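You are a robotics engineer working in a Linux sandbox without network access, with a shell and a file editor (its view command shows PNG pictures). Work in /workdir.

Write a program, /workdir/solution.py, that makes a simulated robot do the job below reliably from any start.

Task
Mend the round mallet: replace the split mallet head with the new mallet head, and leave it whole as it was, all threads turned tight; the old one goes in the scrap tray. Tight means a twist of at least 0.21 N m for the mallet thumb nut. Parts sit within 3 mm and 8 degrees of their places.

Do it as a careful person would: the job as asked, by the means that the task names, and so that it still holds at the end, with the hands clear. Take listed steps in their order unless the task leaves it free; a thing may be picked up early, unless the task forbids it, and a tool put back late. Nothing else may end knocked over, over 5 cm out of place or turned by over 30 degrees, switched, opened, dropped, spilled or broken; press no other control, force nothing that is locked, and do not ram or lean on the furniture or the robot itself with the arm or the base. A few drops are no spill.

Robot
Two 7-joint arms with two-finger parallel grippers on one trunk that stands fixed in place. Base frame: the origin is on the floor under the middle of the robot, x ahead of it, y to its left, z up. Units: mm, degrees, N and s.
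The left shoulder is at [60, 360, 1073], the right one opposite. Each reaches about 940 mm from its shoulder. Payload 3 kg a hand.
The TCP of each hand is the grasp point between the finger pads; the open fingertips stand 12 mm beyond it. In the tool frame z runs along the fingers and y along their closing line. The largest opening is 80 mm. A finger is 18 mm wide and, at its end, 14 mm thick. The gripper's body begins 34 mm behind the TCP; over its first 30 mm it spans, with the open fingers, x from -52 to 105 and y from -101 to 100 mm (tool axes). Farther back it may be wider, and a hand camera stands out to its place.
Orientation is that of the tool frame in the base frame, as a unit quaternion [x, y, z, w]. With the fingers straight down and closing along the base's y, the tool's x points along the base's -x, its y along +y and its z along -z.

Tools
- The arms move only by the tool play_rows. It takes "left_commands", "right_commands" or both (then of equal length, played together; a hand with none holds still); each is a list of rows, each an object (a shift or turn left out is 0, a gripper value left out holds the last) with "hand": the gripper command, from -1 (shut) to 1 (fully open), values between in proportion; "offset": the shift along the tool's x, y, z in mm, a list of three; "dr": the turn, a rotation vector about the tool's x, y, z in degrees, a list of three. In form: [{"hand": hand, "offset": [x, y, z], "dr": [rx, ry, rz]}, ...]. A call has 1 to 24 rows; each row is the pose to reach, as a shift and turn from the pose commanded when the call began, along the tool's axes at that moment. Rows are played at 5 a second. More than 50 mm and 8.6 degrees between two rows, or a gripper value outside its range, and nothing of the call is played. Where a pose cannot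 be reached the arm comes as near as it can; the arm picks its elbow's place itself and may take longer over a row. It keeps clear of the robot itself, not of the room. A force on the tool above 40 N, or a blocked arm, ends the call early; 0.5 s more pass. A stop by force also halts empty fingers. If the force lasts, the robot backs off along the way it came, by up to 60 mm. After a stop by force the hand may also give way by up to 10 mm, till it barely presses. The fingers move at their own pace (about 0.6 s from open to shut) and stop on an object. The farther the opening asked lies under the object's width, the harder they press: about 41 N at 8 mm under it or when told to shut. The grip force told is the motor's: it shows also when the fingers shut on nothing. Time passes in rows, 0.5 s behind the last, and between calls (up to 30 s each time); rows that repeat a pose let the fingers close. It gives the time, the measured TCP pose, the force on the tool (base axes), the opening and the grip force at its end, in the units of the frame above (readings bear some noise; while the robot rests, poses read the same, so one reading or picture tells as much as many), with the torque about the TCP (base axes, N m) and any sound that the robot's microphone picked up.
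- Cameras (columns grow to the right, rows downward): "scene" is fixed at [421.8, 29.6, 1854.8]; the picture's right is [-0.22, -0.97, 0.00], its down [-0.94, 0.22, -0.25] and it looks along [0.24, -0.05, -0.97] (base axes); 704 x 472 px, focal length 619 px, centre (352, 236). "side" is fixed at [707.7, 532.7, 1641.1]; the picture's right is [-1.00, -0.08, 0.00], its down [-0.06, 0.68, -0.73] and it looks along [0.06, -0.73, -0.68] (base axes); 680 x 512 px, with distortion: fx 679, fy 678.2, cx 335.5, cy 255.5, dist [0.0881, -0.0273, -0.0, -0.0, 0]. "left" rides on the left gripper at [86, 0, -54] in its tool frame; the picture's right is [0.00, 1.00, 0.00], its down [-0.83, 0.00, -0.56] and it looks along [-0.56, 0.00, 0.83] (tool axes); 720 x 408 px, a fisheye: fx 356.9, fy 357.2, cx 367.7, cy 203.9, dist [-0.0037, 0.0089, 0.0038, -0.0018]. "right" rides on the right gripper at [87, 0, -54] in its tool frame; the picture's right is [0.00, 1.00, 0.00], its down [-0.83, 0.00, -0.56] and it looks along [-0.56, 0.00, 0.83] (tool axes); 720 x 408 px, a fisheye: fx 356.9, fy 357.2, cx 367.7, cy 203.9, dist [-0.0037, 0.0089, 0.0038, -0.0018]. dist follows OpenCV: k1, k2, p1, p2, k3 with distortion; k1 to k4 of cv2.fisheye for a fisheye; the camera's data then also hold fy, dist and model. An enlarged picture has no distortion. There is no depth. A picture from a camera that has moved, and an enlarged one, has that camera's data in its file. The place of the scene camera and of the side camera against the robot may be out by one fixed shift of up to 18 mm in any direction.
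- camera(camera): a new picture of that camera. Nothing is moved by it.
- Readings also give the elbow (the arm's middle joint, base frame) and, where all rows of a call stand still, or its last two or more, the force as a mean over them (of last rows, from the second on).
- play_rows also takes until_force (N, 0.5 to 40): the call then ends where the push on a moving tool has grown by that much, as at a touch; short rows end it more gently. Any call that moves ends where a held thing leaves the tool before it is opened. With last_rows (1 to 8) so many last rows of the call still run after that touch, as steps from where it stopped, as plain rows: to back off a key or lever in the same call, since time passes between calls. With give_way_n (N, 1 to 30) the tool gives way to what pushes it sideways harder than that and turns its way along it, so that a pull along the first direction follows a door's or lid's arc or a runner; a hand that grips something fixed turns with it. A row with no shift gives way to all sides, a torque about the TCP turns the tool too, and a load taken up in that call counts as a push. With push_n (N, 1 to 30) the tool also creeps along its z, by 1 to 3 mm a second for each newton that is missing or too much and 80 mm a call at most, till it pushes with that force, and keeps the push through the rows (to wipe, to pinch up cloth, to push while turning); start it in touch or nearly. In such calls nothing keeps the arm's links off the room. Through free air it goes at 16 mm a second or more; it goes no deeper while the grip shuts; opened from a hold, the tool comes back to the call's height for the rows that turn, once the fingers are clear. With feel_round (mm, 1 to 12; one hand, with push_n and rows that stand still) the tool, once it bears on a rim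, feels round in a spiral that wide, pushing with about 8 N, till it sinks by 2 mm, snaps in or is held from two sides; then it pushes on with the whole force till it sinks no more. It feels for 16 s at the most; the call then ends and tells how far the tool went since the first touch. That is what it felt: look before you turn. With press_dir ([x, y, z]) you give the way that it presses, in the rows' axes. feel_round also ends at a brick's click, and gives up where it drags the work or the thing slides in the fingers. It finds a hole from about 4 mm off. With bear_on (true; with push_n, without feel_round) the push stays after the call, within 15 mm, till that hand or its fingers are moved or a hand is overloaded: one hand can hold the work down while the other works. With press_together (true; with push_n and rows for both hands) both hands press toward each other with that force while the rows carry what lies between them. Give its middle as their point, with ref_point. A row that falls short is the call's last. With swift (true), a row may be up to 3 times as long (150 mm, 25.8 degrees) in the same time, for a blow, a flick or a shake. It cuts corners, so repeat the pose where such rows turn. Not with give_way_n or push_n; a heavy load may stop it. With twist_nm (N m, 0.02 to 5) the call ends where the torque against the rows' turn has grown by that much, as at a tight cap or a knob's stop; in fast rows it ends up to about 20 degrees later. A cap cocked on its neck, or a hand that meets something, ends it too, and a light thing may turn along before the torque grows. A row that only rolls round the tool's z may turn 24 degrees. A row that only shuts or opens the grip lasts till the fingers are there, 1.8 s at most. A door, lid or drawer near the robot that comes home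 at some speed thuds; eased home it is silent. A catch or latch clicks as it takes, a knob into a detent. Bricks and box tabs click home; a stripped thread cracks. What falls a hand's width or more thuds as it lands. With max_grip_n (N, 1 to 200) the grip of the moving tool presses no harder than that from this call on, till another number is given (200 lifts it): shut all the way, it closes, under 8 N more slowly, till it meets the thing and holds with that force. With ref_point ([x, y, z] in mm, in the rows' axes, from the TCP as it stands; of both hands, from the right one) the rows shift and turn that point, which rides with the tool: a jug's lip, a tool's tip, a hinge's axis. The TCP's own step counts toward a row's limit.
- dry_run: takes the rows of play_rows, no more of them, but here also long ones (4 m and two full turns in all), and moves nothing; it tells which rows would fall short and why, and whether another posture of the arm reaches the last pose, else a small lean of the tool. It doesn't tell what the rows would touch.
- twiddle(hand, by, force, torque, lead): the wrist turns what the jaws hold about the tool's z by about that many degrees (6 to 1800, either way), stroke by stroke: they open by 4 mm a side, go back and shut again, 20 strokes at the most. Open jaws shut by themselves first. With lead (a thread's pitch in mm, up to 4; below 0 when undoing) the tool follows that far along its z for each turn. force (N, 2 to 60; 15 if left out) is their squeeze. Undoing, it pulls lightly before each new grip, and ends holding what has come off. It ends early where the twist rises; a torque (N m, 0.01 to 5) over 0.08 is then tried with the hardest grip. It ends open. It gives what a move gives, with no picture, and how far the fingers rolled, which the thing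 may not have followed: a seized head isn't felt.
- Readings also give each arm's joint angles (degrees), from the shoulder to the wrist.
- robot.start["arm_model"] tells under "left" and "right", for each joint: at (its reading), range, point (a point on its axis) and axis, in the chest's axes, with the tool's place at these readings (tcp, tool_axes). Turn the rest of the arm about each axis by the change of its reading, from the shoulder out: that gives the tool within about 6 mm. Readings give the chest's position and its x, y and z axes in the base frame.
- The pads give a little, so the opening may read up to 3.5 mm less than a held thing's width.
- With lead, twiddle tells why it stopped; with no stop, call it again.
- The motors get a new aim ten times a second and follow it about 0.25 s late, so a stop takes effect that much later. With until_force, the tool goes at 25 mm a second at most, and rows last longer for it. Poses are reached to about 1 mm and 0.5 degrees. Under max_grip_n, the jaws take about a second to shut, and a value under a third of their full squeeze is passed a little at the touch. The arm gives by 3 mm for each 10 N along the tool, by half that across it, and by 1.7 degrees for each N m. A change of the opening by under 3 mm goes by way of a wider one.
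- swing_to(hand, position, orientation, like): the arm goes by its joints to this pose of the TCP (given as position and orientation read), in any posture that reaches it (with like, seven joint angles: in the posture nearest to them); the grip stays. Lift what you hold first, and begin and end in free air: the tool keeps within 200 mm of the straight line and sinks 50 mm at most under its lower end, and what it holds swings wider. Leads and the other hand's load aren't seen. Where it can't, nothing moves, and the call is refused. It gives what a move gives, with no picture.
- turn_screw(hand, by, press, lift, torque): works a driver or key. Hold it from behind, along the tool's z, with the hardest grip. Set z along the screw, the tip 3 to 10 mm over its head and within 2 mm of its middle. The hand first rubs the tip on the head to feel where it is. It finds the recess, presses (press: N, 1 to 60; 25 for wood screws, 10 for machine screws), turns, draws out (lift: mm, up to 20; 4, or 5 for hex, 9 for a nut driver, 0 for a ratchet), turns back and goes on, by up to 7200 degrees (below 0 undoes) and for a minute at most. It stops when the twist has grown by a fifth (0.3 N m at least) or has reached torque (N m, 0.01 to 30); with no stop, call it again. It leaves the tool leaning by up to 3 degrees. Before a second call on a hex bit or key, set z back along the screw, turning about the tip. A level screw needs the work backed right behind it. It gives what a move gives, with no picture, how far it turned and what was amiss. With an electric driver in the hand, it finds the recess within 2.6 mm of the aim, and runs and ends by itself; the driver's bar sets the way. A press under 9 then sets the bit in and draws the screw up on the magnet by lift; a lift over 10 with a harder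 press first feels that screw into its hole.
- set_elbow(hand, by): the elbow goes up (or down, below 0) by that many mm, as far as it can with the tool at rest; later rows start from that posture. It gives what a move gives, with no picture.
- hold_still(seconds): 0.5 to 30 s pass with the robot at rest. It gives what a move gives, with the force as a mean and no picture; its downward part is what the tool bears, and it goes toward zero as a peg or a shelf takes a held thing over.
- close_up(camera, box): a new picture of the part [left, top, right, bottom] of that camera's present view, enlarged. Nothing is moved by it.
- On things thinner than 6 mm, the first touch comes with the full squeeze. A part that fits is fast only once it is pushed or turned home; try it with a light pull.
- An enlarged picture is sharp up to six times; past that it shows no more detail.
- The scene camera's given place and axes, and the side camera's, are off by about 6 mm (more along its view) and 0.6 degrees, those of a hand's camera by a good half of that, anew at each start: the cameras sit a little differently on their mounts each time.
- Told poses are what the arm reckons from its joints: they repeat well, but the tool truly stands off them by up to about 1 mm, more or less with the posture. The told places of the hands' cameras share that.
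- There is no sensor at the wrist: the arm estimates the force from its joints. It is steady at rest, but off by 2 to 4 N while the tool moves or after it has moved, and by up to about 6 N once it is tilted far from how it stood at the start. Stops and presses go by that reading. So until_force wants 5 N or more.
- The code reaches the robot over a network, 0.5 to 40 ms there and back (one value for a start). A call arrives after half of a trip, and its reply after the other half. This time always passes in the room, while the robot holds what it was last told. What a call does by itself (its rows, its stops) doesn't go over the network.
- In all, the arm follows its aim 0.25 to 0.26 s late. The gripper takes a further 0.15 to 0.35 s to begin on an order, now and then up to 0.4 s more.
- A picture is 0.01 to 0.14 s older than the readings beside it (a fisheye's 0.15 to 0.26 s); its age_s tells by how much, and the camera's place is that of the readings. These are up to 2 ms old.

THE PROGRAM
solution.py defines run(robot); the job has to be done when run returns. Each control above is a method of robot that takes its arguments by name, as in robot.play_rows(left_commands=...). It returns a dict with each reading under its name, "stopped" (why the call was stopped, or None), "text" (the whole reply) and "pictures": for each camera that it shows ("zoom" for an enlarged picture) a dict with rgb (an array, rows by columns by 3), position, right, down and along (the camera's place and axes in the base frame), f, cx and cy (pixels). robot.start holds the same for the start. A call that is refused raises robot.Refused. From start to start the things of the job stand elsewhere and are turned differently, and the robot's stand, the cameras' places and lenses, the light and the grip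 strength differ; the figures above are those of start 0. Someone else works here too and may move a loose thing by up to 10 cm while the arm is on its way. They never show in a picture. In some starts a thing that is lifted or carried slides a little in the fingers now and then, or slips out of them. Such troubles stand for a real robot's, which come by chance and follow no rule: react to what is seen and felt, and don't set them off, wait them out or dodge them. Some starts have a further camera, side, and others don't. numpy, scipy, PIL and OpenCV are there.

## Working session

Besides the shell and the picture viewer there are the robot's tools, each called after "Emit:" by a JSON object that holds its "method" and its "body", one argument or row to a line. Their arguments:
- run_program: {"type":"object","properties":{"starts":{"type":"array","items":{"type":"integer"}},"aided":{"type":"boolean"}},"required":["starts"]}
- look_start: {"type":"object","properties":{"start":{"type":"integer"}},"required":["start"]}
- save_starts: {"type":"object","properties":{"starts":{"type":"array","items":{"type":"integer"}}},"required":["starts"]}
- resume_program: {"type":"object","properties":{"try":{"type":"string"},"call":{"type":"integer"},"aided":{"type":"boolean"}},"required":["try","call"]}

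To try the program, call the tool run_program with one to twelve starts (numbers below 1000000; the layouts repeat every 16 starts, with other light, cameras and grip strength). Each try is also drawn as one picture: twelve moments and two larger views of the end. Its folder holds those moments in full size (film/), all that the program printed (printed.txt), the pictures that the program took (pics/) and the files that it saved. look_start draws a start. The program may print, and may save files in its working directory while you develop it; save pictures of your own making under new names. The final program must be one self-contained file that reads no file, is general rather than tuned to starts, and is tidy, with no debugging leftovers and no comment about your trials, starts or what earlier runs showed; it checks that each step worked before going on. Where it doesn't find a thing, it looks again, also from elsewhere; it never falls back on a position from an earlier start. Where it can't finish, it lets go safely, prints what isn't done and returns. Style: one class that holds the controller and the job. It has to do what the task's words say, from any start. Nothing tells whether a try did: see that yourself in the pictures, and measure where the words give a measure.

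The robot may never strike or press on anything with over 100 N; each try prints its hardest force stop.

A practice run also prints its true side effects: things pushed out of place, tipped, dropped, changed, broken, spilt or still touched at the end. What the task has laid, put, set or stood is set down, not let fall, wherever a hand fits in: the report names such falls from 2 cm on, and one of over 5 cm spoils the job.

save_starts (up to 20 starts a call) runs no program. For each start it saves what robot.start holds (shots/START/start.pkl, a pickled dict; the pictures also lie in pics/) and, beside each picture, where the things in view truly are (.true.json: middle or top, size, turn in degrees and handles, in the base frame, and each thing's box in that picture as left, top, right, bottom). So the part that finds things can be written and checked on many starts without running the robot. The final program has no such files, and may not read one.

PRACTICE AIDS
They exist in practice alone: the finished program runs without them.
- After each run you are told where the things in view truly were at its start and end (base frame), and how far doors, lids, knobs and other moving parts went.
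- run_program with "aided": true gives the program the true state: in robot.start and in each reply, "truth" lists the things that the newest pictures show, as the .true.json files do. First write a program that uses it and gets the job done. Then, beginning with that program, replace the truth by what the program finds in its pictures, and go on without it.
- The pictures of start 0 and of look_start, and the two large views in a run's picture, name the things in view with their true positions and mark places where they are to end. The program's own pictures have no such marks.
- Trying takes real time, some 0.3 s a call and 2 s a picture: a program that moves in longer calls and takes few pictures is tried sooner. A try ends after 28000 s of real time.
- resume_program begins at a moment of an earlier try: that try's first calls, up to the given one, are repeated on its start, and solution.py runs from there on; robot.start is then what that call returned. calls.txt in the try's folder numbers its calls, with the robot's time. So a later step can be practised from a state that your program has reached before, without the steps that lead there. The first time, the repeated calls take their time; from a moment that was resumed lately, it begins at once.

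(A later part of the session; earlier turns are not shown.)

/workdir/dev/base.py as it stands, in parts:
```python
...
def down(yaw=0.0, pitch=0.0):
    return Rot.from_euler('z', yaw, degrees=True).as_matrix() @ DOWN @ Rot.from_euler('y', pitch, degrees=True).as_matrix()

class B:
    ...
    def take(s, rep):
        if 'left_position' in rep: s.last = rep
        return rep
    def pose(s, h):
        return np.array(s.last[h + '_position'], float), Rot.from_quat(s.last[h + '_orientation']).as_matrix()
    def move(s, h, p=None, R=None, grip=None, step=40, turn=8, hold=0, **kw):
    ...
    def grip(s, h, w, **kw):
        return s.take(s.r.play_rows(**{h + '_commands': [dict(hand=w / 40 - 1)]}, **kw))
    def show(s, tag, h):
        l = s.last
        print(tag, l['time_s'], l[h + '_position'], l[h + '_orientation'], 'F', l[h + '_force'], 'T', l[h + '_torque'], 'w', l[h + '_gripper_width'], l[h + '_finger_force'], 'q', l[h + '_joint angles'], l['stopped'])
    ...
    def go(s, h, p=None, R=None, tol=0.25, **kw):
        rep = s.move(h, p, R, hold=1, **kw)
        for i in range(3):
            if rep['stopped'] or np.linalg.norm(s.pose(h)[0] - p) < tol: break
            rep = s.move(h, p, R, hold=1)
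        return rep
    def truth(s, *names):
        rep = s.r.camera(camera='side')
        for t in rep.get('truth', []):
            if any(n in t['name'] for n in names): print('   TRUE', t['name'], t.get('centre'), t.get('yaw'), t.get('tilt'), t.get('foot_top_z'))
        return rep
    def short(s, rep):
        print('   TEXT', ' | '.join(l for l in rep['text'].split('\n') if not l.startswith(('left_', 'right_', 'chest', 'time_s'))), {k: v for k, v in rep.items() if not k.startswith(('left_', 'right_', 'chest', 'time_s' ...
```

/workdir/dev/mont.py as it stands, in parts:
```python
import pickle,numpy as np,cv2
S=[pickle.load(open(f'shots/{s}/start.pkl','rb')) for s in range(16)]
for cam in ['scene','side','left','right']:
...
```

```bash
cd /workdir; d=$(ls -d runs/* | tail -1); cat $d/printed.txt; ls $d/pics/*.png
```

```text
a 5.1 [614.7, -79.7, 1109.7] [0.0, 1.0, 0.0, 0.0] F [0.4, -2.3, -0.1] T [0.24, 0.1, -0.08] w 46.0 0.0 q [15.2, 11.8, 12.8, 97.9, -2.7, 70.6, 28.6] None
a 6.2 [615.0, -80.0, 1063.8] [0.0, 1.0, 0.0, 0.001] F [-0.7, 1.1, 0.5] T [-0.13, -0.09, 0.03] w 46.0 0.0 q [15.2, 13.3, 12.6, 102.6, -3.2, 64.4, 28.9] None
shut 7.9 [614.9, -80.0, 1063.9] [0.0, 1.0, 0.0, 0.001] F [-0.8, 0.0, 1.1] T [-0.02, -0.16, 0.0] w 28.9 40.9 q [15.2, 13.3, 12.6, 102.6, -3.2, 64.4, 28.9] None
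   TEXT right joints allow a turn about the tool's z of: [90.0, -240.0] {'stopped': None, "right joints allow a turn about the tool's z of": [90.0, -240.0]}
   TRUE mallet thumb nut [615.0, -80.0, 1057.0] -90.0 0 [1050.0, 1064.0]
   TRUE mallet handle [615.0, -80.0, 961.0] -90.0 0 [858.0, 1065.0]
turn 9.1 [614.9, -80.1, 1063.9] [-0.043, 0.999, 0.0, 0.001] F [-0.8, 0.6, 0.8] T [0.14, -0.11, 0.08] w 28.9 40.6 q [14.8, 13.3, 13.0, 102.6, -3.3, 64.4, 24.1] None
   TEXT right joints allow a turn about the tool's z of: [90.0, -240.0] {'stopped': None, "right joints allow a turn about the tool's z of": [90.0, -240.0]}
   TRUE mallet thumb nut [615.0, -80.0, 1057.0] -85.0 0 [1050.0, 1064.0]
turn 10.3 [614.9, -80.1, 1063.9] [-0.086, 0.996, 0.0, 0.001] F [-0.2, -0.1, -0.2] T [-0.15, -0.03, 0.08] w 28.9 41.1 q [14.4, 13.3, 13.5, 102.6, -3.4, 64.4, 19.1] None
   TEXT right joints allow a turn about the tool's z of: [100.0, -230.0] {'stopped': None, "right joints allow a turn about the tool's z of": [100.0, -230.0]}
   TRUE mallet thumb nut [615.0, -80.0, 1057.0] -80.0 0 [1050.0, 1064.0]
turn 11.4 [614.9, -80.1, 1063.9] [-0.13, 0.991, 0.0, 0.001] F [0.0, -0.4, 0.0] T [0.03, -0.05, -0.13] w 28.9 41.3 q [14.0, 13.3, 13.9, 102.6, -3.5, 64.4, 14.0] None
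   TEXT right joints allow a turn about the tool's z of: [100.0, -230.0] {'stopped': None, "right joints allow a turn about the tool's z of": [100.0, -230.0]}
   TRUE mallet thumb nut [615.0, -80.0, 1057.0] -75.0 0 [1050.0, 1064.0]
turn 12.6 [614.9, -80.2, 1063.9] [-0.17, 0.985, 0.0, 0.001] F [-0.1, -0.4, 0.1] T [0.16, 0.02, -0.15] w 28.9 41.1 q [13.6, 13.3, 14.3, 102.6, -3.6, 64.4, 9.6] None
   TEXT right joints allow a turn about the tool's z of: [110.0, -220.0] {'stopped': None, "right joints allow a turn about the tool's z of": [110.0, -220.0]}
   TRUE mallet thumb nut [615.0, -80.0, 1057.0] -70.0 0 [1050.0, 1064.0]
tw 38.5 [614.7, -80.2, 1065.4] [0.985, 0.172, 0.0, -0.002] F [0.2, -0.5, 0.2] T [0.09, 0.02, -0.04] w 45.0 0.1 q [-1.4, 14.9, 30.9, 102.4, -8.1, 65.0, -167.7] None
   TEXT fingers rolled: -360.0 | strokes: 3 {'stopped': None, 'fingers rolled': -360.0, 'strokes': 3}
   TRUE mallet thumb nut [615.0, -80.0, 1058.0] -80.0 0 [1051.0, 1065.0]
   TRUE mallet handle [615.0, -80.0, 961.0] -88.0 0 [858.0, 1065.0]
tw 74.2 [615.6, -80.0, 1066.5] [0.985, 0.174, 0.0, 0.003] F [-0.3, -0.3, 0.9] T [-0.01, 0.11, 0.07] w 45.0 0.1 q [-0.7, 14.9, 30.3, 102.0, -8.5, 65.4, -167.6] None
   TEXT fingers rolled: -360.0 | strokes: 3 {'stopped': None, 'fingers rolled': -360.0, 'strokes': 3}
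   TRUE mallet thumb nut [615.0, -80.0, 1059.0] -80.0 0 [1052.0, 1066.0]
   TRUE mallet handle [615.0, -80.0, 961.0] -88.0 0 [858.0, 1065.0]
tw 109.9 [614.8, -79.9, 1068.0] [0.984, 0.175, 0.001, 0.002] F [-0.1, 0.2, -0.1] T [0.03, -0.11, -0.15] w 45.0 0.1 q [-0.1, 14.5, 29.6, 102.2, -8.0, 65.2, -168.1] None
   TEXT fingers rolled: -360.0 | strokes: 3 {'stopped': None, 'fingers rolled': -360.0, 'strokes': 3}
   TRUE mallet thumb nut [615.0, -80.0, 1061.0] -80.0 0 [1054.0, 1068.0]
   TRUE mallet handle [615.0, -80.0, 961.0] -88.0 0 [858.0, 1065.0]
tw 145.9 [614.6, -79.6, 1069.5] [0.985, 0.175, 0.001, -0.002] F [-0.5, 1.1, -0.5] T [-0.03, -0.01, 0.01] w 45.0 0.1 q [0.1, 14.3, 29.2, 102.2, -7.4, 65.1, -168.5] None
   TEXT fingers rolled: -360.0 | strokes: 3 {'stopped': None, 'fingers rolled': -360.0, 'strokes': 3}
   TRUE mallet thumb nut [615.0, -80.0, 1062.0] -80.0 0 [1055.0, 1069.0]
   TRUE mallet handle [615.0, -80.0, 961.0] -89.0 0 [858.0, 1065.0]
tw 182.1 [614.1, -81.0, 1070.5] [0.984, 0.176, 0.001, 0.0] F [-0.2, 0.8, 0.3] T [0.02, 0.01, 0.04] w 45.0 0.1 q [0.3, 14.1, 29.0, 102.2, -7.5, 65.5, -168.7] None
   TEXT fingers rolled: -360.0 | strokes: 3 {'stopped': None, 'fingers rolled': -360.0, 'strokes': 3}
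   TRUE mallet thumb nut [615.0, -80.0, 1063.0] -80.0 0 [1056.0, 1070.0]
   TRUE mallet handle [615.0, -80.0, 961.0] -88.0 0 [858.0, 1065.0]
runs/003_start0/pics/000_left.png
runs/003_start0/pics/000_right.png
runs/003_start0/pics/000_scene.png
runs/003_start0/pics/000_side.png
runs/003_start0/pics/007_zoom.png
runs/003_start0/pics/009_zoom.png
runs/003_start0/pics/010_zoom.png
runs/003_start0/pics/011_side.png
runs/003_start0/pics/013_side.png
runs/003_start0/pics/016_side.png
runs/003_start0/pics/018_side.png
runs/003_start0/pics/020_side.png
runs/003_start0/pics/023_side.png
runs/003_start0/pics/024_zoom.png
runs/003_start0/pics/027_side.png
runs/003_start0/pics/028_zoom.png
runs/003_start0/pics/031_side.png
runs/003_start0/pics/032_zoom.png
runs/003_start0/pics/035_side.png
runs/003_start0/pics/036_zoom.png
runs/003_start0/pics/039_side.png
runs/003_start0/pics/040_zoom.png
```

```bash
cd /workdir; cat > dev/x3.py <<'E'
def run(robot):
    b = B(robot); h='right'
    for k in range(5):
        r=b.take(robot.twiddle(hand=h, by=-720, force=20, lead=-1.25)); b.show('tw',h); b.short(r); b.truth('nut','handle')
        r=robot.close_up(camera='side', box=[380,220,490,330])
        if b.last['right_gripper_width']<35: break
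    p,R=b.pose(h)
    b.move(h, p+[0,0,30], until_force=10); b.show('up',h); b.truth('nut','handle')
    r=robot.close_up(camera='side', box=[380,220,490,330])
    robot.camera(camera='right')
    robot.close_up(camera='right', box=[240,200,500,408])
E
cat dev/base.py dev/x3.py > solution.py
cat > dev/sheet.py <<'E'
import sys,cv2,numpy as np
out=sys.argv[1]; cols=int(sys.argv[2]); W=int(sys.argv[3]); fs=sys.argv[4:]
ims=[]
for f in fs:
    im=cv2.imread(f); im=cv2.resize(im,(W,int(W*im.shape[0]/im.shape[1])),interpolation=cv2.INTER_AREA)
    cv2.putText(im,f.split('/')[-1][:-4],(5,18),0,0.55,(0,255,0),2); ims.append(im)
while len(ims)%cols: ims.append(np.zeros((10,W,3),np.uint8))
rows=[]
for i in range(0,len(ims),cols):
    H=max(m.shape[0] for m in ims[i:i+cols])
    rows.append(np.hstack([np.pad(m,((0,H-m.shape[0]),(0,0),(0,0))) for m in ims[i:i+cols]]))
cv2.imwrite(out,np.vstack(rows))
E
```

```text
(no output)
```

Emit:
{"method": "resume_program", "body": {
  "try": "runs/003_start0",
  "call": 33,
  "aided": true
}}

```text
start 0: the program ran to its end; ended at 232 s after 8 calls; force stops 0; side effects: mallet nut is still touched; picture: runs/004_start0/film.png
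truly, at the start (base frame, mm): new mallet head middle [644.0, 53.0, 886.0], turned 139.0 degrees; brass hoop middle [615.0, -80.0, 1031.0], turned -90.0 degrees; crown washer middle [615.0, -80.0, 1044.0], turned -90.0 degrees; mallet thumb nut middle [615.0, -80.0, 1057.0], turned -90.0 degrees; split mallet head middle [615.0, -80.0, 1002.0], turned -90.0 degrees; mallet scrap top [738.0, -103.0, 854.0], turned -140.0 degrees; mallet handle middle [615.0, -80.0, 961.0], turned -90.0 degrees
truly, at the end (base frame, mm): new mallet head middle [644.0, 53.0, 886.0], turned 139.0 degrees; brass hoop middle [615.0, -80.0, 1031.0], turned -89.0 degrees; crown washer middle [615.0, -80.0, 1044.0], turned -89.0 degrees; mallet thumb nut middle [613.0, -80.0, 1100.0], turned 119.0 degrees; split mallet head middle [615.0, -80.0, 1002.0], turned -89.0 degrees; mallet scrap top [738.0, -103.0, 854.0], turned -140.0 degrees; mallet handle middle [615.0, -80.0, 961.0], turned -89.0 degrees; scrap tray middle [738.0, -103.0, 865.0], turned -140.0 degrees; leaflet middle [987.0, -45.0, 965.0], turned -94.0 degrees
tw 229.9 [614.1, -79.5, 1076.5] [0.938, 0.345, 0.0, 0.002] F [-0.3, 0.4, -2.7] T [0.06, 0.09, -0.08] w 29.1 20.3 q [-1.4, 14.3, 31.1, 101.4, -8.2, 66.5, -188.2] it has come off its thread and is still held
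   TEXT fingers rolled: -560.0 | strokes: 4 | stopped: it has come off its thread and is still held {'stopped': 'it has come off its thread and is still held', 'fingers rolled': -560.0, 'strokes': 4}
   TRUE mallet thumb nut [614.0, -80.0, 1069.0] 119.0 0 [1062.0, 1076.0]
   TRUE mallet handle [615.0, -80.0, 962.0] -89.0 0 [858.0, 1065.0]
up 231.7 [614.0, -79.6, 1107.3] [0.938, 0.345, 0.0, 0.002] F [-0.2, 0.5, -2.7] T [0.08, 0.02, 0.2] w 28.9 40.0 q [-1.5, 13.2, 31.4, 98.2, -7.4, 70.7, -188.7] None
   TRUE mallet thumb nut [613.0, -80.0, 1100.0] 119.0 0 [1093.0, 1107.0]
   TRUE mallet handle [615.0, -80.0, 961.0] -89.0 0 [858.0, 1065.0]
```

```bash
cd /workdir; d=$(ls -d runs/* | tail -1); echo $d; ls $d/pics/*.png | tail; tail -5 $d/calls.txt
```

```text
runs/004_start0
runs/004_start0/pics/041_zoom.png
runs/004_start0/pics/044_side.png
runs/004_start0/pics/045_zoom.png
runs/004_start0/pics/047_side.png
runs/004_start0/pics/048_zoom.png
runs/004_start0/pics/049_right.png
runs/004_start0/pics/050_zoom.png
37 231.7 s play_rows
38 231.8 s camera
39 231.8 s close_up
40 231.8 s camera
41 231.9 s close_up
```

```bash
cd /workdir; python3 dev/sheet.py dev/o.png 3 640 runs/003_start0/pics/{007,009,010}_zoom.png runs/004_start0/pics/{048_zoom,049_right,050_zoom}.png; ls -la --time-style=full-iso runs/003_start0 runs/003_start0/pics | head -30
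```

```text
runs/003_start0:
total 1336
drwxr-xr-x 4 agent agent    4096 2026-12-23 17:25:01.199776312 +0000 .
drwxr-xr-x 5 agent agent    4096 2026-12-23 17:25:55.775778613 +0000 ..
-rw-r--r-- 1 agent agent     600 1970-01-01 00:00:00.000000000 +0000 calls.txt
drwxr-xr-x 2 agent agent    4096 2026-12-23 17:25:01.191776311 +0000 film
-rw-r--r-- 1 agent agent 1333835 1970-01-01 00:00:00.000000000 +0000 film.png
drwxr-xr-x 2 agent agent    4096 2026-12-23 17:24:46.478376427 +0000 pics
-rw-r--r-- 1 agent agent    4393 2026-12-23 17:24:45.423775646 +0000 printed.txt
-rw-r--r-- 1 agent agent    3549 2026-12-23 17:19:40.065531814 +0000 solution.py

runs/003_start0/pics:
total 11436
drwxr-xr-x 2 agent agent   4096 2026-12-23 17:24:46.478376427 +0000 .
drwxr-xr-x 4 agent agent   4096 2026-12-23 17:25:01.199776312 +0000 ..
-rw-r--r-- 1 agent agent    269 1970-01-01 00:00:00.000000000 +0000 000_left.json
-rw-r--r-- 1 agent agent 358902 1970-01-01 00:00:00.000000000 +0000 000_left.png
-rw-r--r-- 1 agent agent    271 1970-01-01 00:00:00.000000000 +0000 000_right.json
-rw-r--r-- 1 agent agent 364746 1970-01-01 00:00:00.000000000 +0000 000_right.png
-rw-r--r-- 1 agent agent    194 1970-01-01 00:00:00.000000000 +0000 000_scene.json
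-rw-r--r-- 1 agent agent 460705 1970-01-01 00:00:00.000000000 +0000 000_scene.png
-rw-r--r-- 1 agent agent    270 1970-01-01 00:00:00.000000000 +0000 000_side.json
-rw-r--r-- 1 agent agent 546750 1970-01-01 00:00:00.000000000 +0000 000_side.png
-rw-r--r-- 1 agent agent    191 1970-01-01 00:00:00.000000000 +0000 007_zoom.json
-rw-r--r-- 1 agent agent 618810 1970-01-01 00:00:00.000000000 +0000 007_zoom.png
-rw-r--r-- 1 agent agent    191 1970-01-01 00:00:00.000000000 +0000 009_zoom.json
-rw-r--r-- 1 agent agent 610019 1970-01-01 00:00:00.000000000 +0000 009_zoom.png
-rw-r--r-- 1 agent agent    198 1970-01-01 00:00:00.000000000 +0000 010_zoom.json
-rw-r--r-- 1 agent agent 506537 1970-01-01 00:00:00.000000000 +0000 010_zoom.png
-rw-r--r-- 1 agent agent    270 1970-01-01 00:00:00.000000000 +0000 011_side.json
```

View /workdir/dev/o.png

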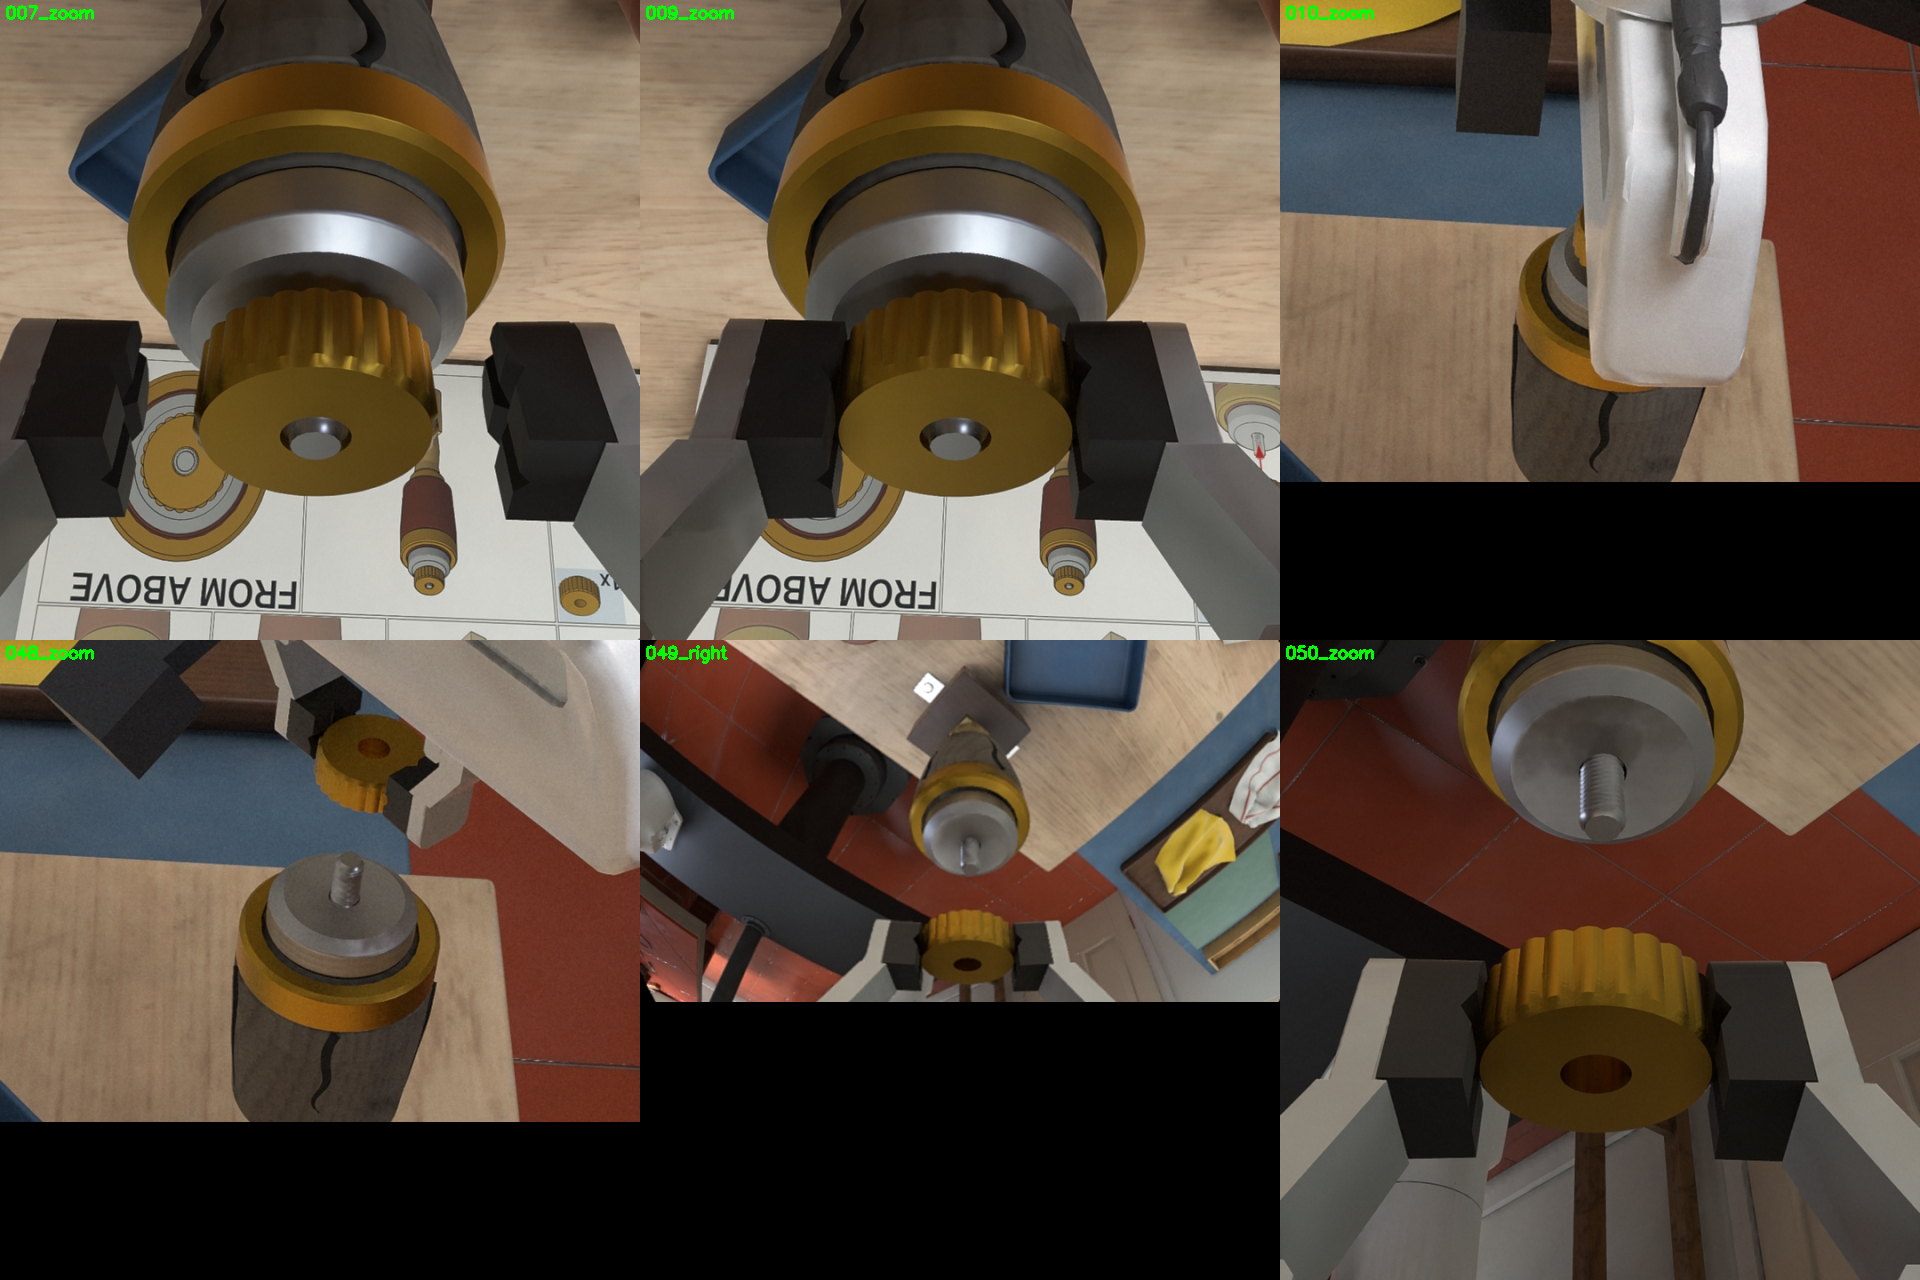

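```bash
cd /workdir; cat > dev/cam.py <<'E'
import numpy as np, cv2, json, pickle
def load(path):
    p=json.load(open(path.replace('.png','.json'))); p={k:(np.array(v) if isinstance(v,list) else v) for k,v in p.items()}
    p['rgb']=cv2.imread(path)[:,:,::-1].copy(); return p
def project(p,P):
    A=np.array([p['right'],p['down'],p['along']]); c=(np.asarray(P,float)-p['position'])@A.T
    z=c[...,2]; m=p.get('model')
    if m=='fisheye':
        r=np.hypot(c[...,0],c[...,1])+1e-9; t=np.arctan2(r,z); k=p['dist']
        s=t*(1+k[0]*t**2+k[1]*t**4+k[2]*t**6+k[3]*t**8)/r
    else:
        s=1/np.maximum(z,1e-3)
        if m:
            k=p['dist']; r2=(c[...,0]**2+c[...,1]**2)*s*s; s=s*(1+k[0]*r2+k[1]*r2**2+k[4]*r2**3)
    return np.stack([p['cx']+p['f']*c[...,0]*s,p['cy']+p.get('fy',p['f'])*c[...,1]*s],-1)
E
cat > dev/top.py <<'E'
import sys; sys.path.insert(0,'dev')
from cam import *
ims=[]
for s,cam in [(0,'scene'),(0,'left'),(0,'right'),(1,'scene'),(10,'scene'),(10,'left')]:
    d=pickle.load(open(f'shots/{s}/start.pkl','rb')); p=d['pictures'][cam]
    xs=np.arange(1100,400,-1.5); ys=np.arange(550,-450,-1.5)
    X,Y=np.meshgrid(xs,ys,indexing='ij'); uv=project(p,np.stack([X,Y,X*0+850],-1)).astype(np.float32)
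    im=cv2.remap(p['rgb'],uv[...,0],uv[...,1],cv2.INTER_LINEAR)[:,:,::-1].copy()
    for x in range(500,1100,100): cv2.line(im,(0,int((1100-x)/1.5)),(700,int((1100-x)/1.5)),(0,255,0),1); cv2.putText(im,str(x),(0,int((1100-x)/1.5)),0,.4,(0,0,0),1)
    for y in range(-400,550,100): cv2.line(im,(int((550-y)/1.5),0),(int((550-y)/1.5),700),(0,255,0),1); cv2.putText(im,str(y),(int((550-y)/1.5),10),0,.4,(0,0,0),1)
    ims.append(im)
cv2.imwrite('dev/o.png',np.vstack([np.hstack(ims[:3]),np.hstack(ims[3:])]))
E
python3 dev/top.py
```

```text
(no output)
```

View /workdir/dev/o.png

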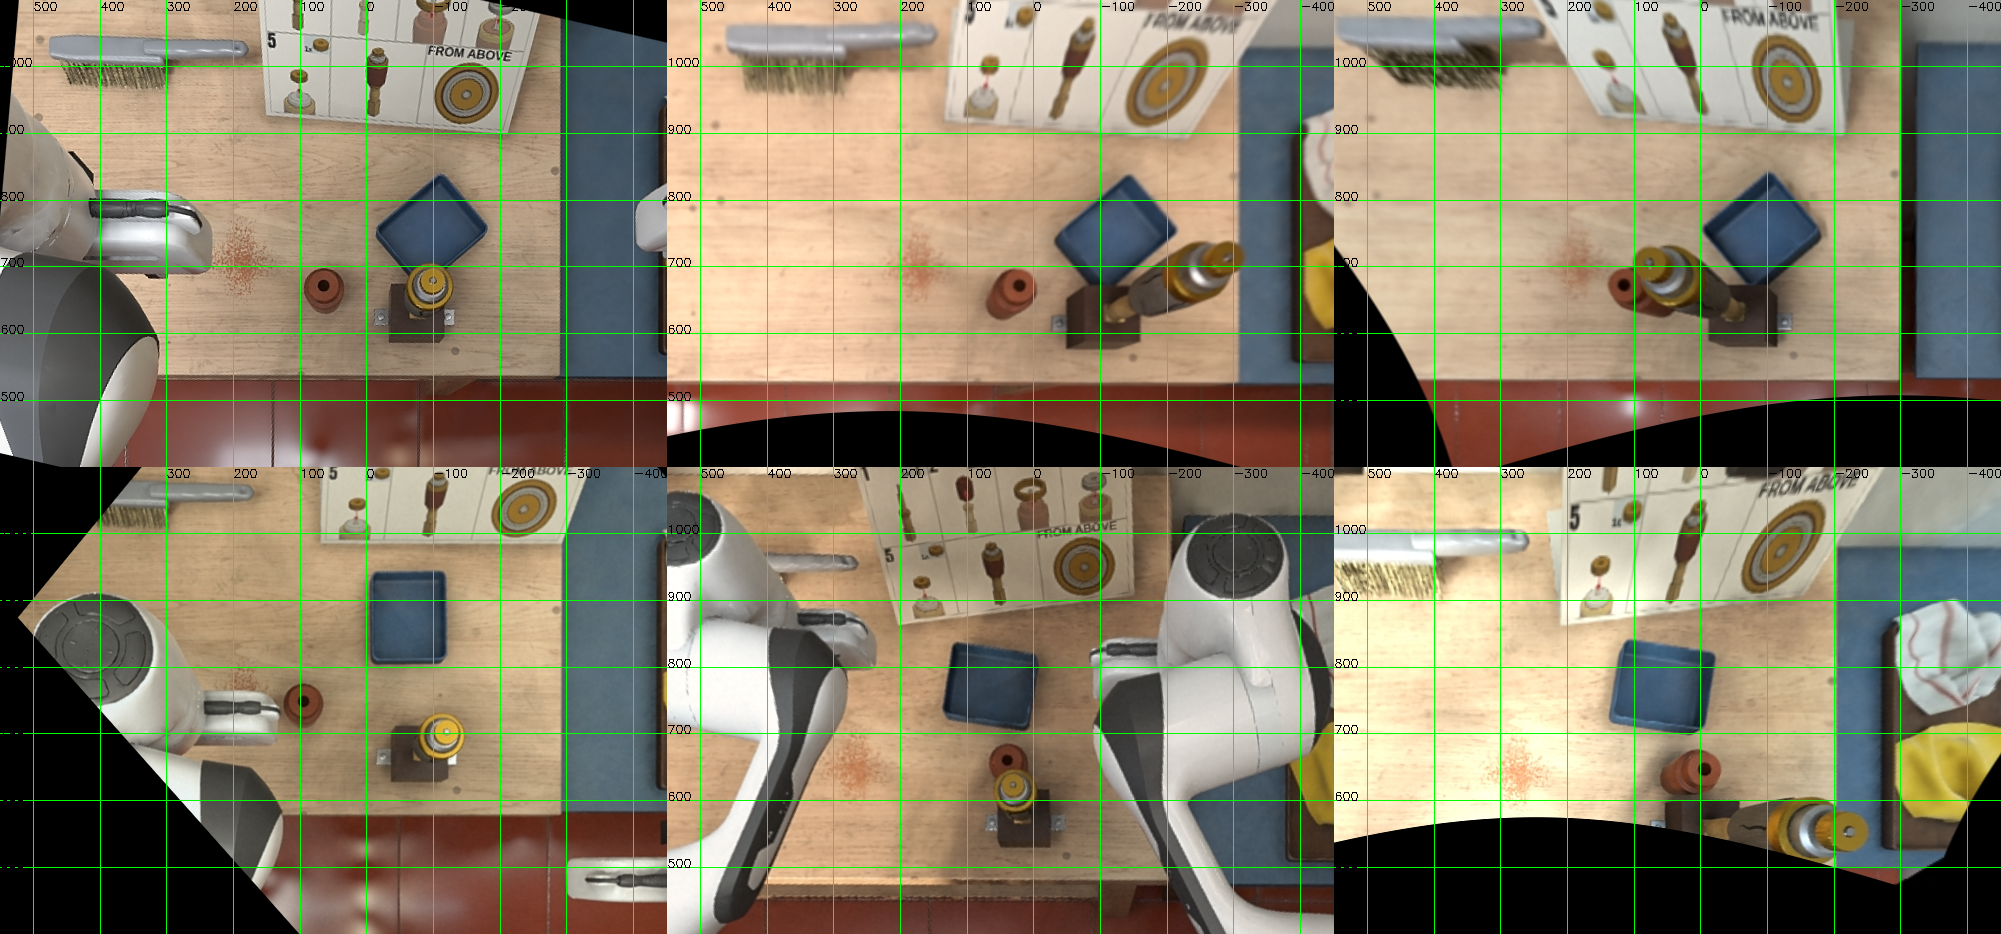

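```bash
cd /workdir; cat >> dev/base.py <<'E'
    def snap(s, tag, h, box=(220,130,515,408), cam=None):
        cam = cam or h
        rep = s.r.close_up(camera=cam, box=list(box)) if box else s.r.camera(camera=cam)
        pic = rep['pictures']['zoom' if box else cam]
        s.n += 1
        pickle.dump(dict(tag=tag, cam=cam, pic=pic, pose=s.pose(h), width=s.last[h+'_gripper_width'], truth=rep.get('truth'), q={a: s.last[a+'_joint angles'] for a in ('left','right')}), open('s%03d_%s.pkl' % (s.n, tag), 'wb'))
        for t in rep.get('truth') or []:
            if t['name'] in s.watch: print('   TRUE', t['name'], t.get('centre'), t.get('yaw'), t.get('tilt'))
    watch = ()
    def roll(s, h, deg, grip=None, **kw):
        n = int(np.ceil(abs(deg) / 24))
        rows = [dict(dr=[0, 0, deg * k / n]) for k in range(1, n + 1)]
        if grip is not None: rows = [dict(hand=grip / 40 - 1)] + rows
        return s.take(s.r.play_rows(**{h + '_commands': rows}, **kw))
    def yaw(s, h):
        R = s.pose(h)[1]; return np.degrees(np.arctan2(-R[1, 0], -R[0, 0]))
    def face(s, h, yaw):
        d = (yaw - s.yaw(h) + 180) % 360 - 180
        q = s.last[h + '_joint angles'][6]; sg = -1 if h == 'right' else 1
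        d = min((d - 360, d, d + 360), key=lambda x: abs(q + sg * x + 45))
        if abs(d) > 1: s.roll(h, -d)
E
cat > dev/x4.py <<'E'
def run(robot):
    b = B(robot); h='right'; M=np.array([615.,-80,0]); Z=lambda z:np.array([0,0,z])
    SB=[380,215,490,345]
    b.watch=('mallet thumb nut','mallet handle')
    b.go(h, M+Z(1110), down(0), grip=80); b.show('a',h)
    b.snap('stack',h); b.snap('stackfull',h,None)
    b.roll(h,90); b.show('a',h); b.move(h,hold=1); b.snap('stack',h)
    b.roll(h,-180); b.move(h,hold=1); b.show('a',h); b.snap('stack',h)
    b.roll(h,-90); b.move(h,hold=1); b.show('a',h); b.snap('stack',h)
    b.roll(h,255); b.show('a',h)
    R=b.pose(h)[1]
    b.go(h, M+Z(1064), down(b.yaw(h)), grip=42); b.show('down',h)
    b.grip(h,0); b.show('shut',h)
    b.move(h, M+Z(1068), hold=3); b.show('pull',h); b.snap('pull',h)
    b.move(h, M+Z(1064), hold=1); b.show('back',h)
    for k in range(9):
        r=b.roll(h,-288,grip=0); b.show('turn',h); b.short(r)
        if k>=7:
            p=b.pose(h)[0]; b.move(h,p+Z(3),hold=3); b.show('pull',h); b.snap('pull',h)
            if k==8: break
            b.move(h,p)
        r=b.roll(h,288,grip=39); b.show('ret',h)
        b.move(h, M+Z(1065+k), down(b.yaw(h)))
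    b.move(h, M+Z(1105), until_force=10); b.show('up',h)
    b.face(h,0); b.go(h,M+Z(1105),down(0)); b.snap('nutheld',h)
    A=np.array([575.,-235,0])
    b.move(h,A+Z(1105)); b.go(h,A+Z(875),down(0)); b.snap('nutheldlow',h)
    r=b.move(h,A+Z(855),until_force=6); b.show('setnut',h); b.short(r)
    b.grip(h,50); b.move(h,A+Z(905),hold=1); b.snap('nuttable',h); b.move(h,A+Z(960),hold=1); b.snap('nuttable',h); 
    b.move(h,A+Z(1120)); b.move(h,[560,-330,1200])
    h='left'; b.watch=('crown washer','mallet handle')
    b.go(h,M+Z(1105),down(0),grip=60); b.show('l',h); b.snap('washer',h); b.snap('washerside',h,SB,'side')
    b.go(h,M+Z(1052),down(0)); b.grip(h,0); b.show('shut',h); b.snap('washergrip',h)
    b.move(h,M+Z(1105),hold=1); b.show('up',h); b.snap('washerheld',h)
    W=np.array([590.,215,0]); H=np.array([665.,215,0])
    b.move(h,W+Z(1105)); b.go(h,W+Z(875),down(0)); r=b.move(h,W+Z(855),until_force=6); b.show('setw',h); b.short(r)
    b.grip(h,60); b.move(h,W+Z(905),hold=1); b.snap('washertable',h); b.snap('hoopside',h,SB,'side')
    b.watch=('brass hoop','mallet handle')
    b.move(h,W+Z(1105)); b.go(h,M+Z(1095),down(0),grip=80); b.snap('hoop',h)
    b.go(h,M+Z(1039),down(0)); b.grip(h,0); b.show('shut',h); b.snap('hoopgrip',h)
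    b.move(h,M+Z(1100),hold=1); b.show('up',h); b.snap('hoopheld',h)
    b.move(h,H+Z(1105)); b.go(h,H+Z(875),down(0)); r=b.move(h,H+Z(855),until_force=6); b.show('seth',h); b.short(r)
    b.grip(h,80); b.move(h,H+Z(905),hold=1); b.snap('hooptable',h); b.move(h,H+Z(1000),hold=1); b.snap('hooptable',h); b.snap('tablefull',h,None); b.snap('oldside',h,SB,'side')
    b.move(h,H+Z(1100))
    h='right'; b.watch=('split mallet head','mallet handle')
    b.go(h,M+Z(1095),down(0),grip=80); b.snap('old',h)
    b.go(h,M+Z(1034),down(0)); b.grip(h,0); b.show('shut',h); b.snap('oldgrip',h)
    b.move(h,M+Z(1060),hold=2); b.show('up',h); b.move(h,M+Z(1155),hold=2); b.show('up',h); b.snap('oldheld',h); b.snap('oldheldside',h,SB,'side')
    T=np.array([738.,-103,0])
    b.move(h,T+Z(1150)); b.go(h,T+Z(1000),down(0)); b.snap('scene',h,None,'scene');b.snap('side',h,None,'side')
    b.go(h,T+Z(935),down(0));r=b.move(h,T+Z(910),until_force=6); b.show('setold',h); b.short(r);b.snap('scene',h,None,'scene');b.snap('side',h,None,'side')
    b.grip(h,75); b.move(h,T+Z(1000),hold=1); b.snap('oldtray',h); b.move(h,T+Z(1120)); b.go(h,M+Z(1105),down(0)); b.snap('bare',h)
    b.move(h,[560,-330,1200]); b.snap('bareside',h,[380,215,500,365],'side'); b.snap('newside',h,[370,400,450,490],'side'); b.snap('scene',h,None,'scene')
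    h='left'; b.watch=('new mallet head','mallet handle')
    N=np.array([644.,53,0])
    b.move(h,N+Z(1100)); b.face(h,-90); b.go(h,N+Z(1000),down(-90)); b.snap('new',h); b.go(h,N+Z(950),down(-90)); b.snap('new',h)
    b.go(h,N+Z(910),down(-90)); b.grip(h,0); b.show('shut',h); b.snap('newgrip',h)
    b.move(h,N+Z(1145),hold=1); b.face(h,0); b.go(h,M+Z(1145),down(0)); b.show('over',h); b.snap('newheld',h); b.snap('newheldside',h,SB,'side')
E
cat dev/base.py dev/x4.py > solution.py
```

```text
(no output)
```

Emit:
{"method": "run_program", "body": {
  "starts": [0,16],
  "aided": true
}}

```text
start 0: the program ran to its end; ended at 216 s after 187 calls; force stops 0; side effects: mallet head is still touched; picture: runs/005_start0/film.png
truly, at the start (base frame, mm): new mallet head middle [644.0, 53.0, 886.0], turned 139.0 degrees; brass hoop middle [615.0, -80.0, 1031.0], turned -90.0 degrees; crown washer middle [615.0, -80.0, 1044.0], turned -90.0 degrees; mallet thumb nut middle [615.0, -80.0, 1057.0], turned -90.0 degrees; split mallet head middle [615.0, -80.0, 1002.0], turned -90.0 degrees; mallet scrap top [738.0, -103.0, 854.0], turned -140.0 degrees; mallet handle middle [615.0, -80.0, 961.0], turned -90.0 degrees
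truly, at the end (base frame, mm): new mallet head middle [614.0, -80.0, 1119.0], turned -125.0 degrees; brass hoop middle [738.0, -103.0, 919.0], turned -88.0 degrees; crown washer middle [591.0, 215.0, 856.0], turned -88.0 degrees; mallet thumb nut middle [575.0, -235.0, 857.0], turned 130.0 degrees; split mallet head middle [738.0, -102.0, 890.0], turned -88.0 degrees; mallet scrap top [738.0, -103.0, 854.0], turned -140.0 degrees; mallet handle middle [615.0, -80.0, 961.0], turned -89.0 degrees; scrap tray middle [738.0, -103.0, 865.0], turned -140.0 degrees; leaflet middle [987.0, -45.0, 965.0], turned -94.0 degrees
0.13, 0.22] w 56.4 41.2 q [14.1, 40.4, 8.9, 81.8, -6.8, 58.2, 24.7] stopped in row 1 (right hand): the force on the tool changed by as much as was asked; the commanded pose now lies on the row's line, as far along as the tool got
   TEXT right joints allow a turn about the tool's z of: [110.0, -250.0] | stopped in row 1 (right hand): the force on the tool changed by as much as was asked; the commanded pose now lies on the row's line, as far along as the tool got {'stopped': "stopped in row 1 (right hand): the force on the tool changed by as much as was asked; the commanded pose now lies on the row's line, as far along as the tool got", "right joints allow a turn about the tool's z of": [110.0, -250.0], 'stopped in row 1 (right hand)': "the force on the tool changed by as much as was asked; the commanded pose now lies on the row's line, as far along as the tool got"}
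   TRUE split mallet head [738.0, -102.0, 890.0] -88.0 0
   TRUE mallet handle [615.0, -80.0, 961.0] -89.0 0
   TRUE split mallet head [738.0, -102.0, 890.0] -88.0 0
   TRUE mallet handle [615.0, -80.0, 961.0] -89.0 0
   TRUE split mallet head [738.0, -102.0, 890.0] -88.0 0
   TRUE mallet handle [615.0, -80.0, 961.0] -89.0 0
   TRUE split mallet head [738.0, -102.0, 890.0] -88.0 0
   TRUE mallet handle [615.0, -80.0, 961.0] -89.0 0
   TRUE split mallet head [738.0, -102.0, 890.0] -88.0 0
   TRUE mallet handle [615.0, -80.0, 961.0] -89.0 0
   TRUE split mallet head [738.0, -102.0, 890.0] -88.0 0
   TRUE mallet handle [615.0, -80.0, 961.0] -89.0 0
   TRUE split mallet head [738.0, -102.0, 890.0] -88.0 0
   TRUE mallet handle [615.0, -80.0, 961.0] -89.0 0
   TRUE new mallet head [644.0, 53.0, 886.0] 139.0 0
   TRUE mallet handle [615.0, -80.0, 961.0] -89.0 0
   TRUE new mallet head [644.0, 53.0, 886.0] 139.0 0
   TRUE mallet handle [615.0, -80.0, 961.0] -89.0 0
shut 208.0 [644.0, 52.3, 910.8] [0.707, 0.707, -0.002, -0.002] F [0.0, 1.9, -0.9] T [-0.2, 0.2, 0.11] w 55.9 41.3 q [10.2, 31.4, 19.9, 100.8, -13.0, 50.4, -54.3] None
   TRUE new mallet head [644.0, 53.0, 886.0] 139.0 0
   TRUE mallet handle [615.0, -80.0, 961.0] -89.0 0
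over 215.6 [614.7, -80.1, 1144.6] [0.0, 1.0, -0.001, 0.0] F [0.8, 1.2, 0.0] T [-0.04, 0.3, -0.03] w 55.4 38.5 q [28.4, 30.7, 14.9, 65.3, -7.5, 84.8, 42.0] None
   TRUE new mallet head [614.0, -80.0, 1119.0] -125.0 0
   TRUE mallet handle [615.0, -80.0, 961.0] -89.0 0
   TRUE new mallet head [614.0, -80.0, 1119.0] -125.0 0
   TRUE mallet handle [615.0, -80.0, 961.0] -89.0 0

start 16: the program ran to its end; ended at 217 s after 191 calls; force stops 0; side effects: mallet head is still touched; picture: runs/005_start16/film.png
truly, at the start (base frame, mm): new mallet head middle [644.0, 53.0, 886.0], turned 139.0 degrees; brass hoop middle [615.0, -80.0, 1031.0], turned -90.0 degrees; crown washer middle [615.0, -80.0, 1044.0], turned -90.0 degrees; mallet thumb nut middle [615.0, -80.0, 1057.0], turned -90.0 degrees; split mallet head middle [615.0, -80.0, 1002.0], turned -90.0 degrees; mallet scrap top [738.0, -103.0, 854.0], turned -140.0 degrees; mallet handle middle [615.0, -80.0, 961.0], turned -90.0 degrees
truly, at the end (base frame, mm): new mallet head middle [614.0, -81.0, 1121.0], turned -131.0 degrees; brass hoop middle [665.0, 214.0, 857.0], turned -88.0 degrees; crown washer middle [590.0, 214.0, 856.0], turned -88.0 degrees; mallet thumb nut middle [575.0, -235.0, 857.0], turned 130.0 degrees; split mallet head middle [739.0, -103.0, 890.0], turned -79.0 degrees; mallet scrap top [738.0, -103.0, 854.0], turned -140.0 degrees; mallet handle middle [615.0, -80.0, 961.0], turned -89.0 degrees; scrap tray middle [738.0, -103.0, 865.0], turned -140.0 degrees; leaflet middle [987.0, -45.0, 965.0], turned -94.0 degrees
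6, 0.05] w 55.3 38.6 q [11.7, 41.1, 12.0, 80.9, -8.9, 59.0, 25.4] stopped in row 1 (right hand): the force on the tool changed by as much as was asked; the commanded pose now lies on the row's line, as far along as the tool got
   TEXT right joints allow a turn about the tool's z of: [100.0, -250.0] | stopped in row 1 (right hand): the force on the tool changed by as much as was asked; the commanded pose now lies on the row's line, as far along as the tool got {'stopped': "stopped in row 1 (right hand): the force on the tool changed by as much as was asked; the commanded pose now lies on the row's line, as far along as the tool got", "right joints allow a turn about the tool's z of": [100.0, -250.0], 'stopped in row 1 (right hand)': "the force on the tool changed by as much as was asked; the commanded pose now lies on the row's line, as far along as the tool got"}
   TRUE split mallet head [739.0, -103.0, 891.0] -79.0 0
   TRUE mallet handle [615.0, -80.0, 961.0] -89.0 0
   TRUE split mallet head [739.0, -103.0, 891.0] -79.0 0
   TRUE mallet handle [615.0, -80.0, 961.0] -89.0 0
   TRUE split mallet head [739.0, -103.0, 890.0] -79.0 0
   TRUE mallet handle [615.0, -80.0, 961.0] -89.0 0
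   TRUE split mallet head [739.0, -103.0, 890.0] -79.0 0
   TRUE mallet handle [615.0, -80.0, 961.0] -89.0 0
   TRUE split mallet head [739.0, -103.0, 890.0] -79.0 0
   TRUE mallet handle [615.0, -80.0, 961.0] -89.0 0
   TRUE split mallet head [739.0, -103.0, 890.0] -79.0 0
   TRUE mallet handle [615.0, -80.0, 961.0] -89.0 0
   TRUE split mallet head [739.0, -103.0, 890.0] -79.0 0
   TRUE mallet handle [615.0, -80.0, 961.0] -89.0 0
   TRUE new mallet head [644.0, 53.0, 886.0] 139.0 0
   TRUE mallet handle [615.0, -80.0, 961.0] -89.0 0
   TRUE new mallet head [644.0, 53.0, 886.0] 139.0 0
   TRUE mallet handle [615.0, -80.0, 961.0] -89.0 0
shut 209.3 [644.0, 53.0, 910.0] [0.708, 0.707, 0.0, -0.001] F [0.2, -1.5, 0.1] T [0.03, 0.03, 0.05] w 56.0 40.8 q [11.1, 31.2, 18.7, 101.0, -12.6, 50.1, -54.6] None
   TRUE new mallet head [644.0, 53.0, 886.0] 139.0 0
   TRUE mallet handle [615.0, -80.0, 961.0] -89.0 0
over 217.2 [615.0, -80.4, 1145.0] [-0.002, 1.0, 0.0, -0.001] F [0.7, -1.4, -1.7] T [0.04, 0.13, 0.02] w 56.0 40.8 q [29.1, 31.0, 14.0, 64.6, -7.1, 85.3, 42.0] None
   TRUE new mallet head [614.0, -81.0, 1121.0] -131.0 0
   TRUE mallet handle [615.0, -80.0, 961.0] -89.0 0
   TRUE new mallet head [614.0, -81.0, 1121.0] -131.0 0
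   TRUE mallet handle [615.0, -80.0, 961.0] -89.0 0
```

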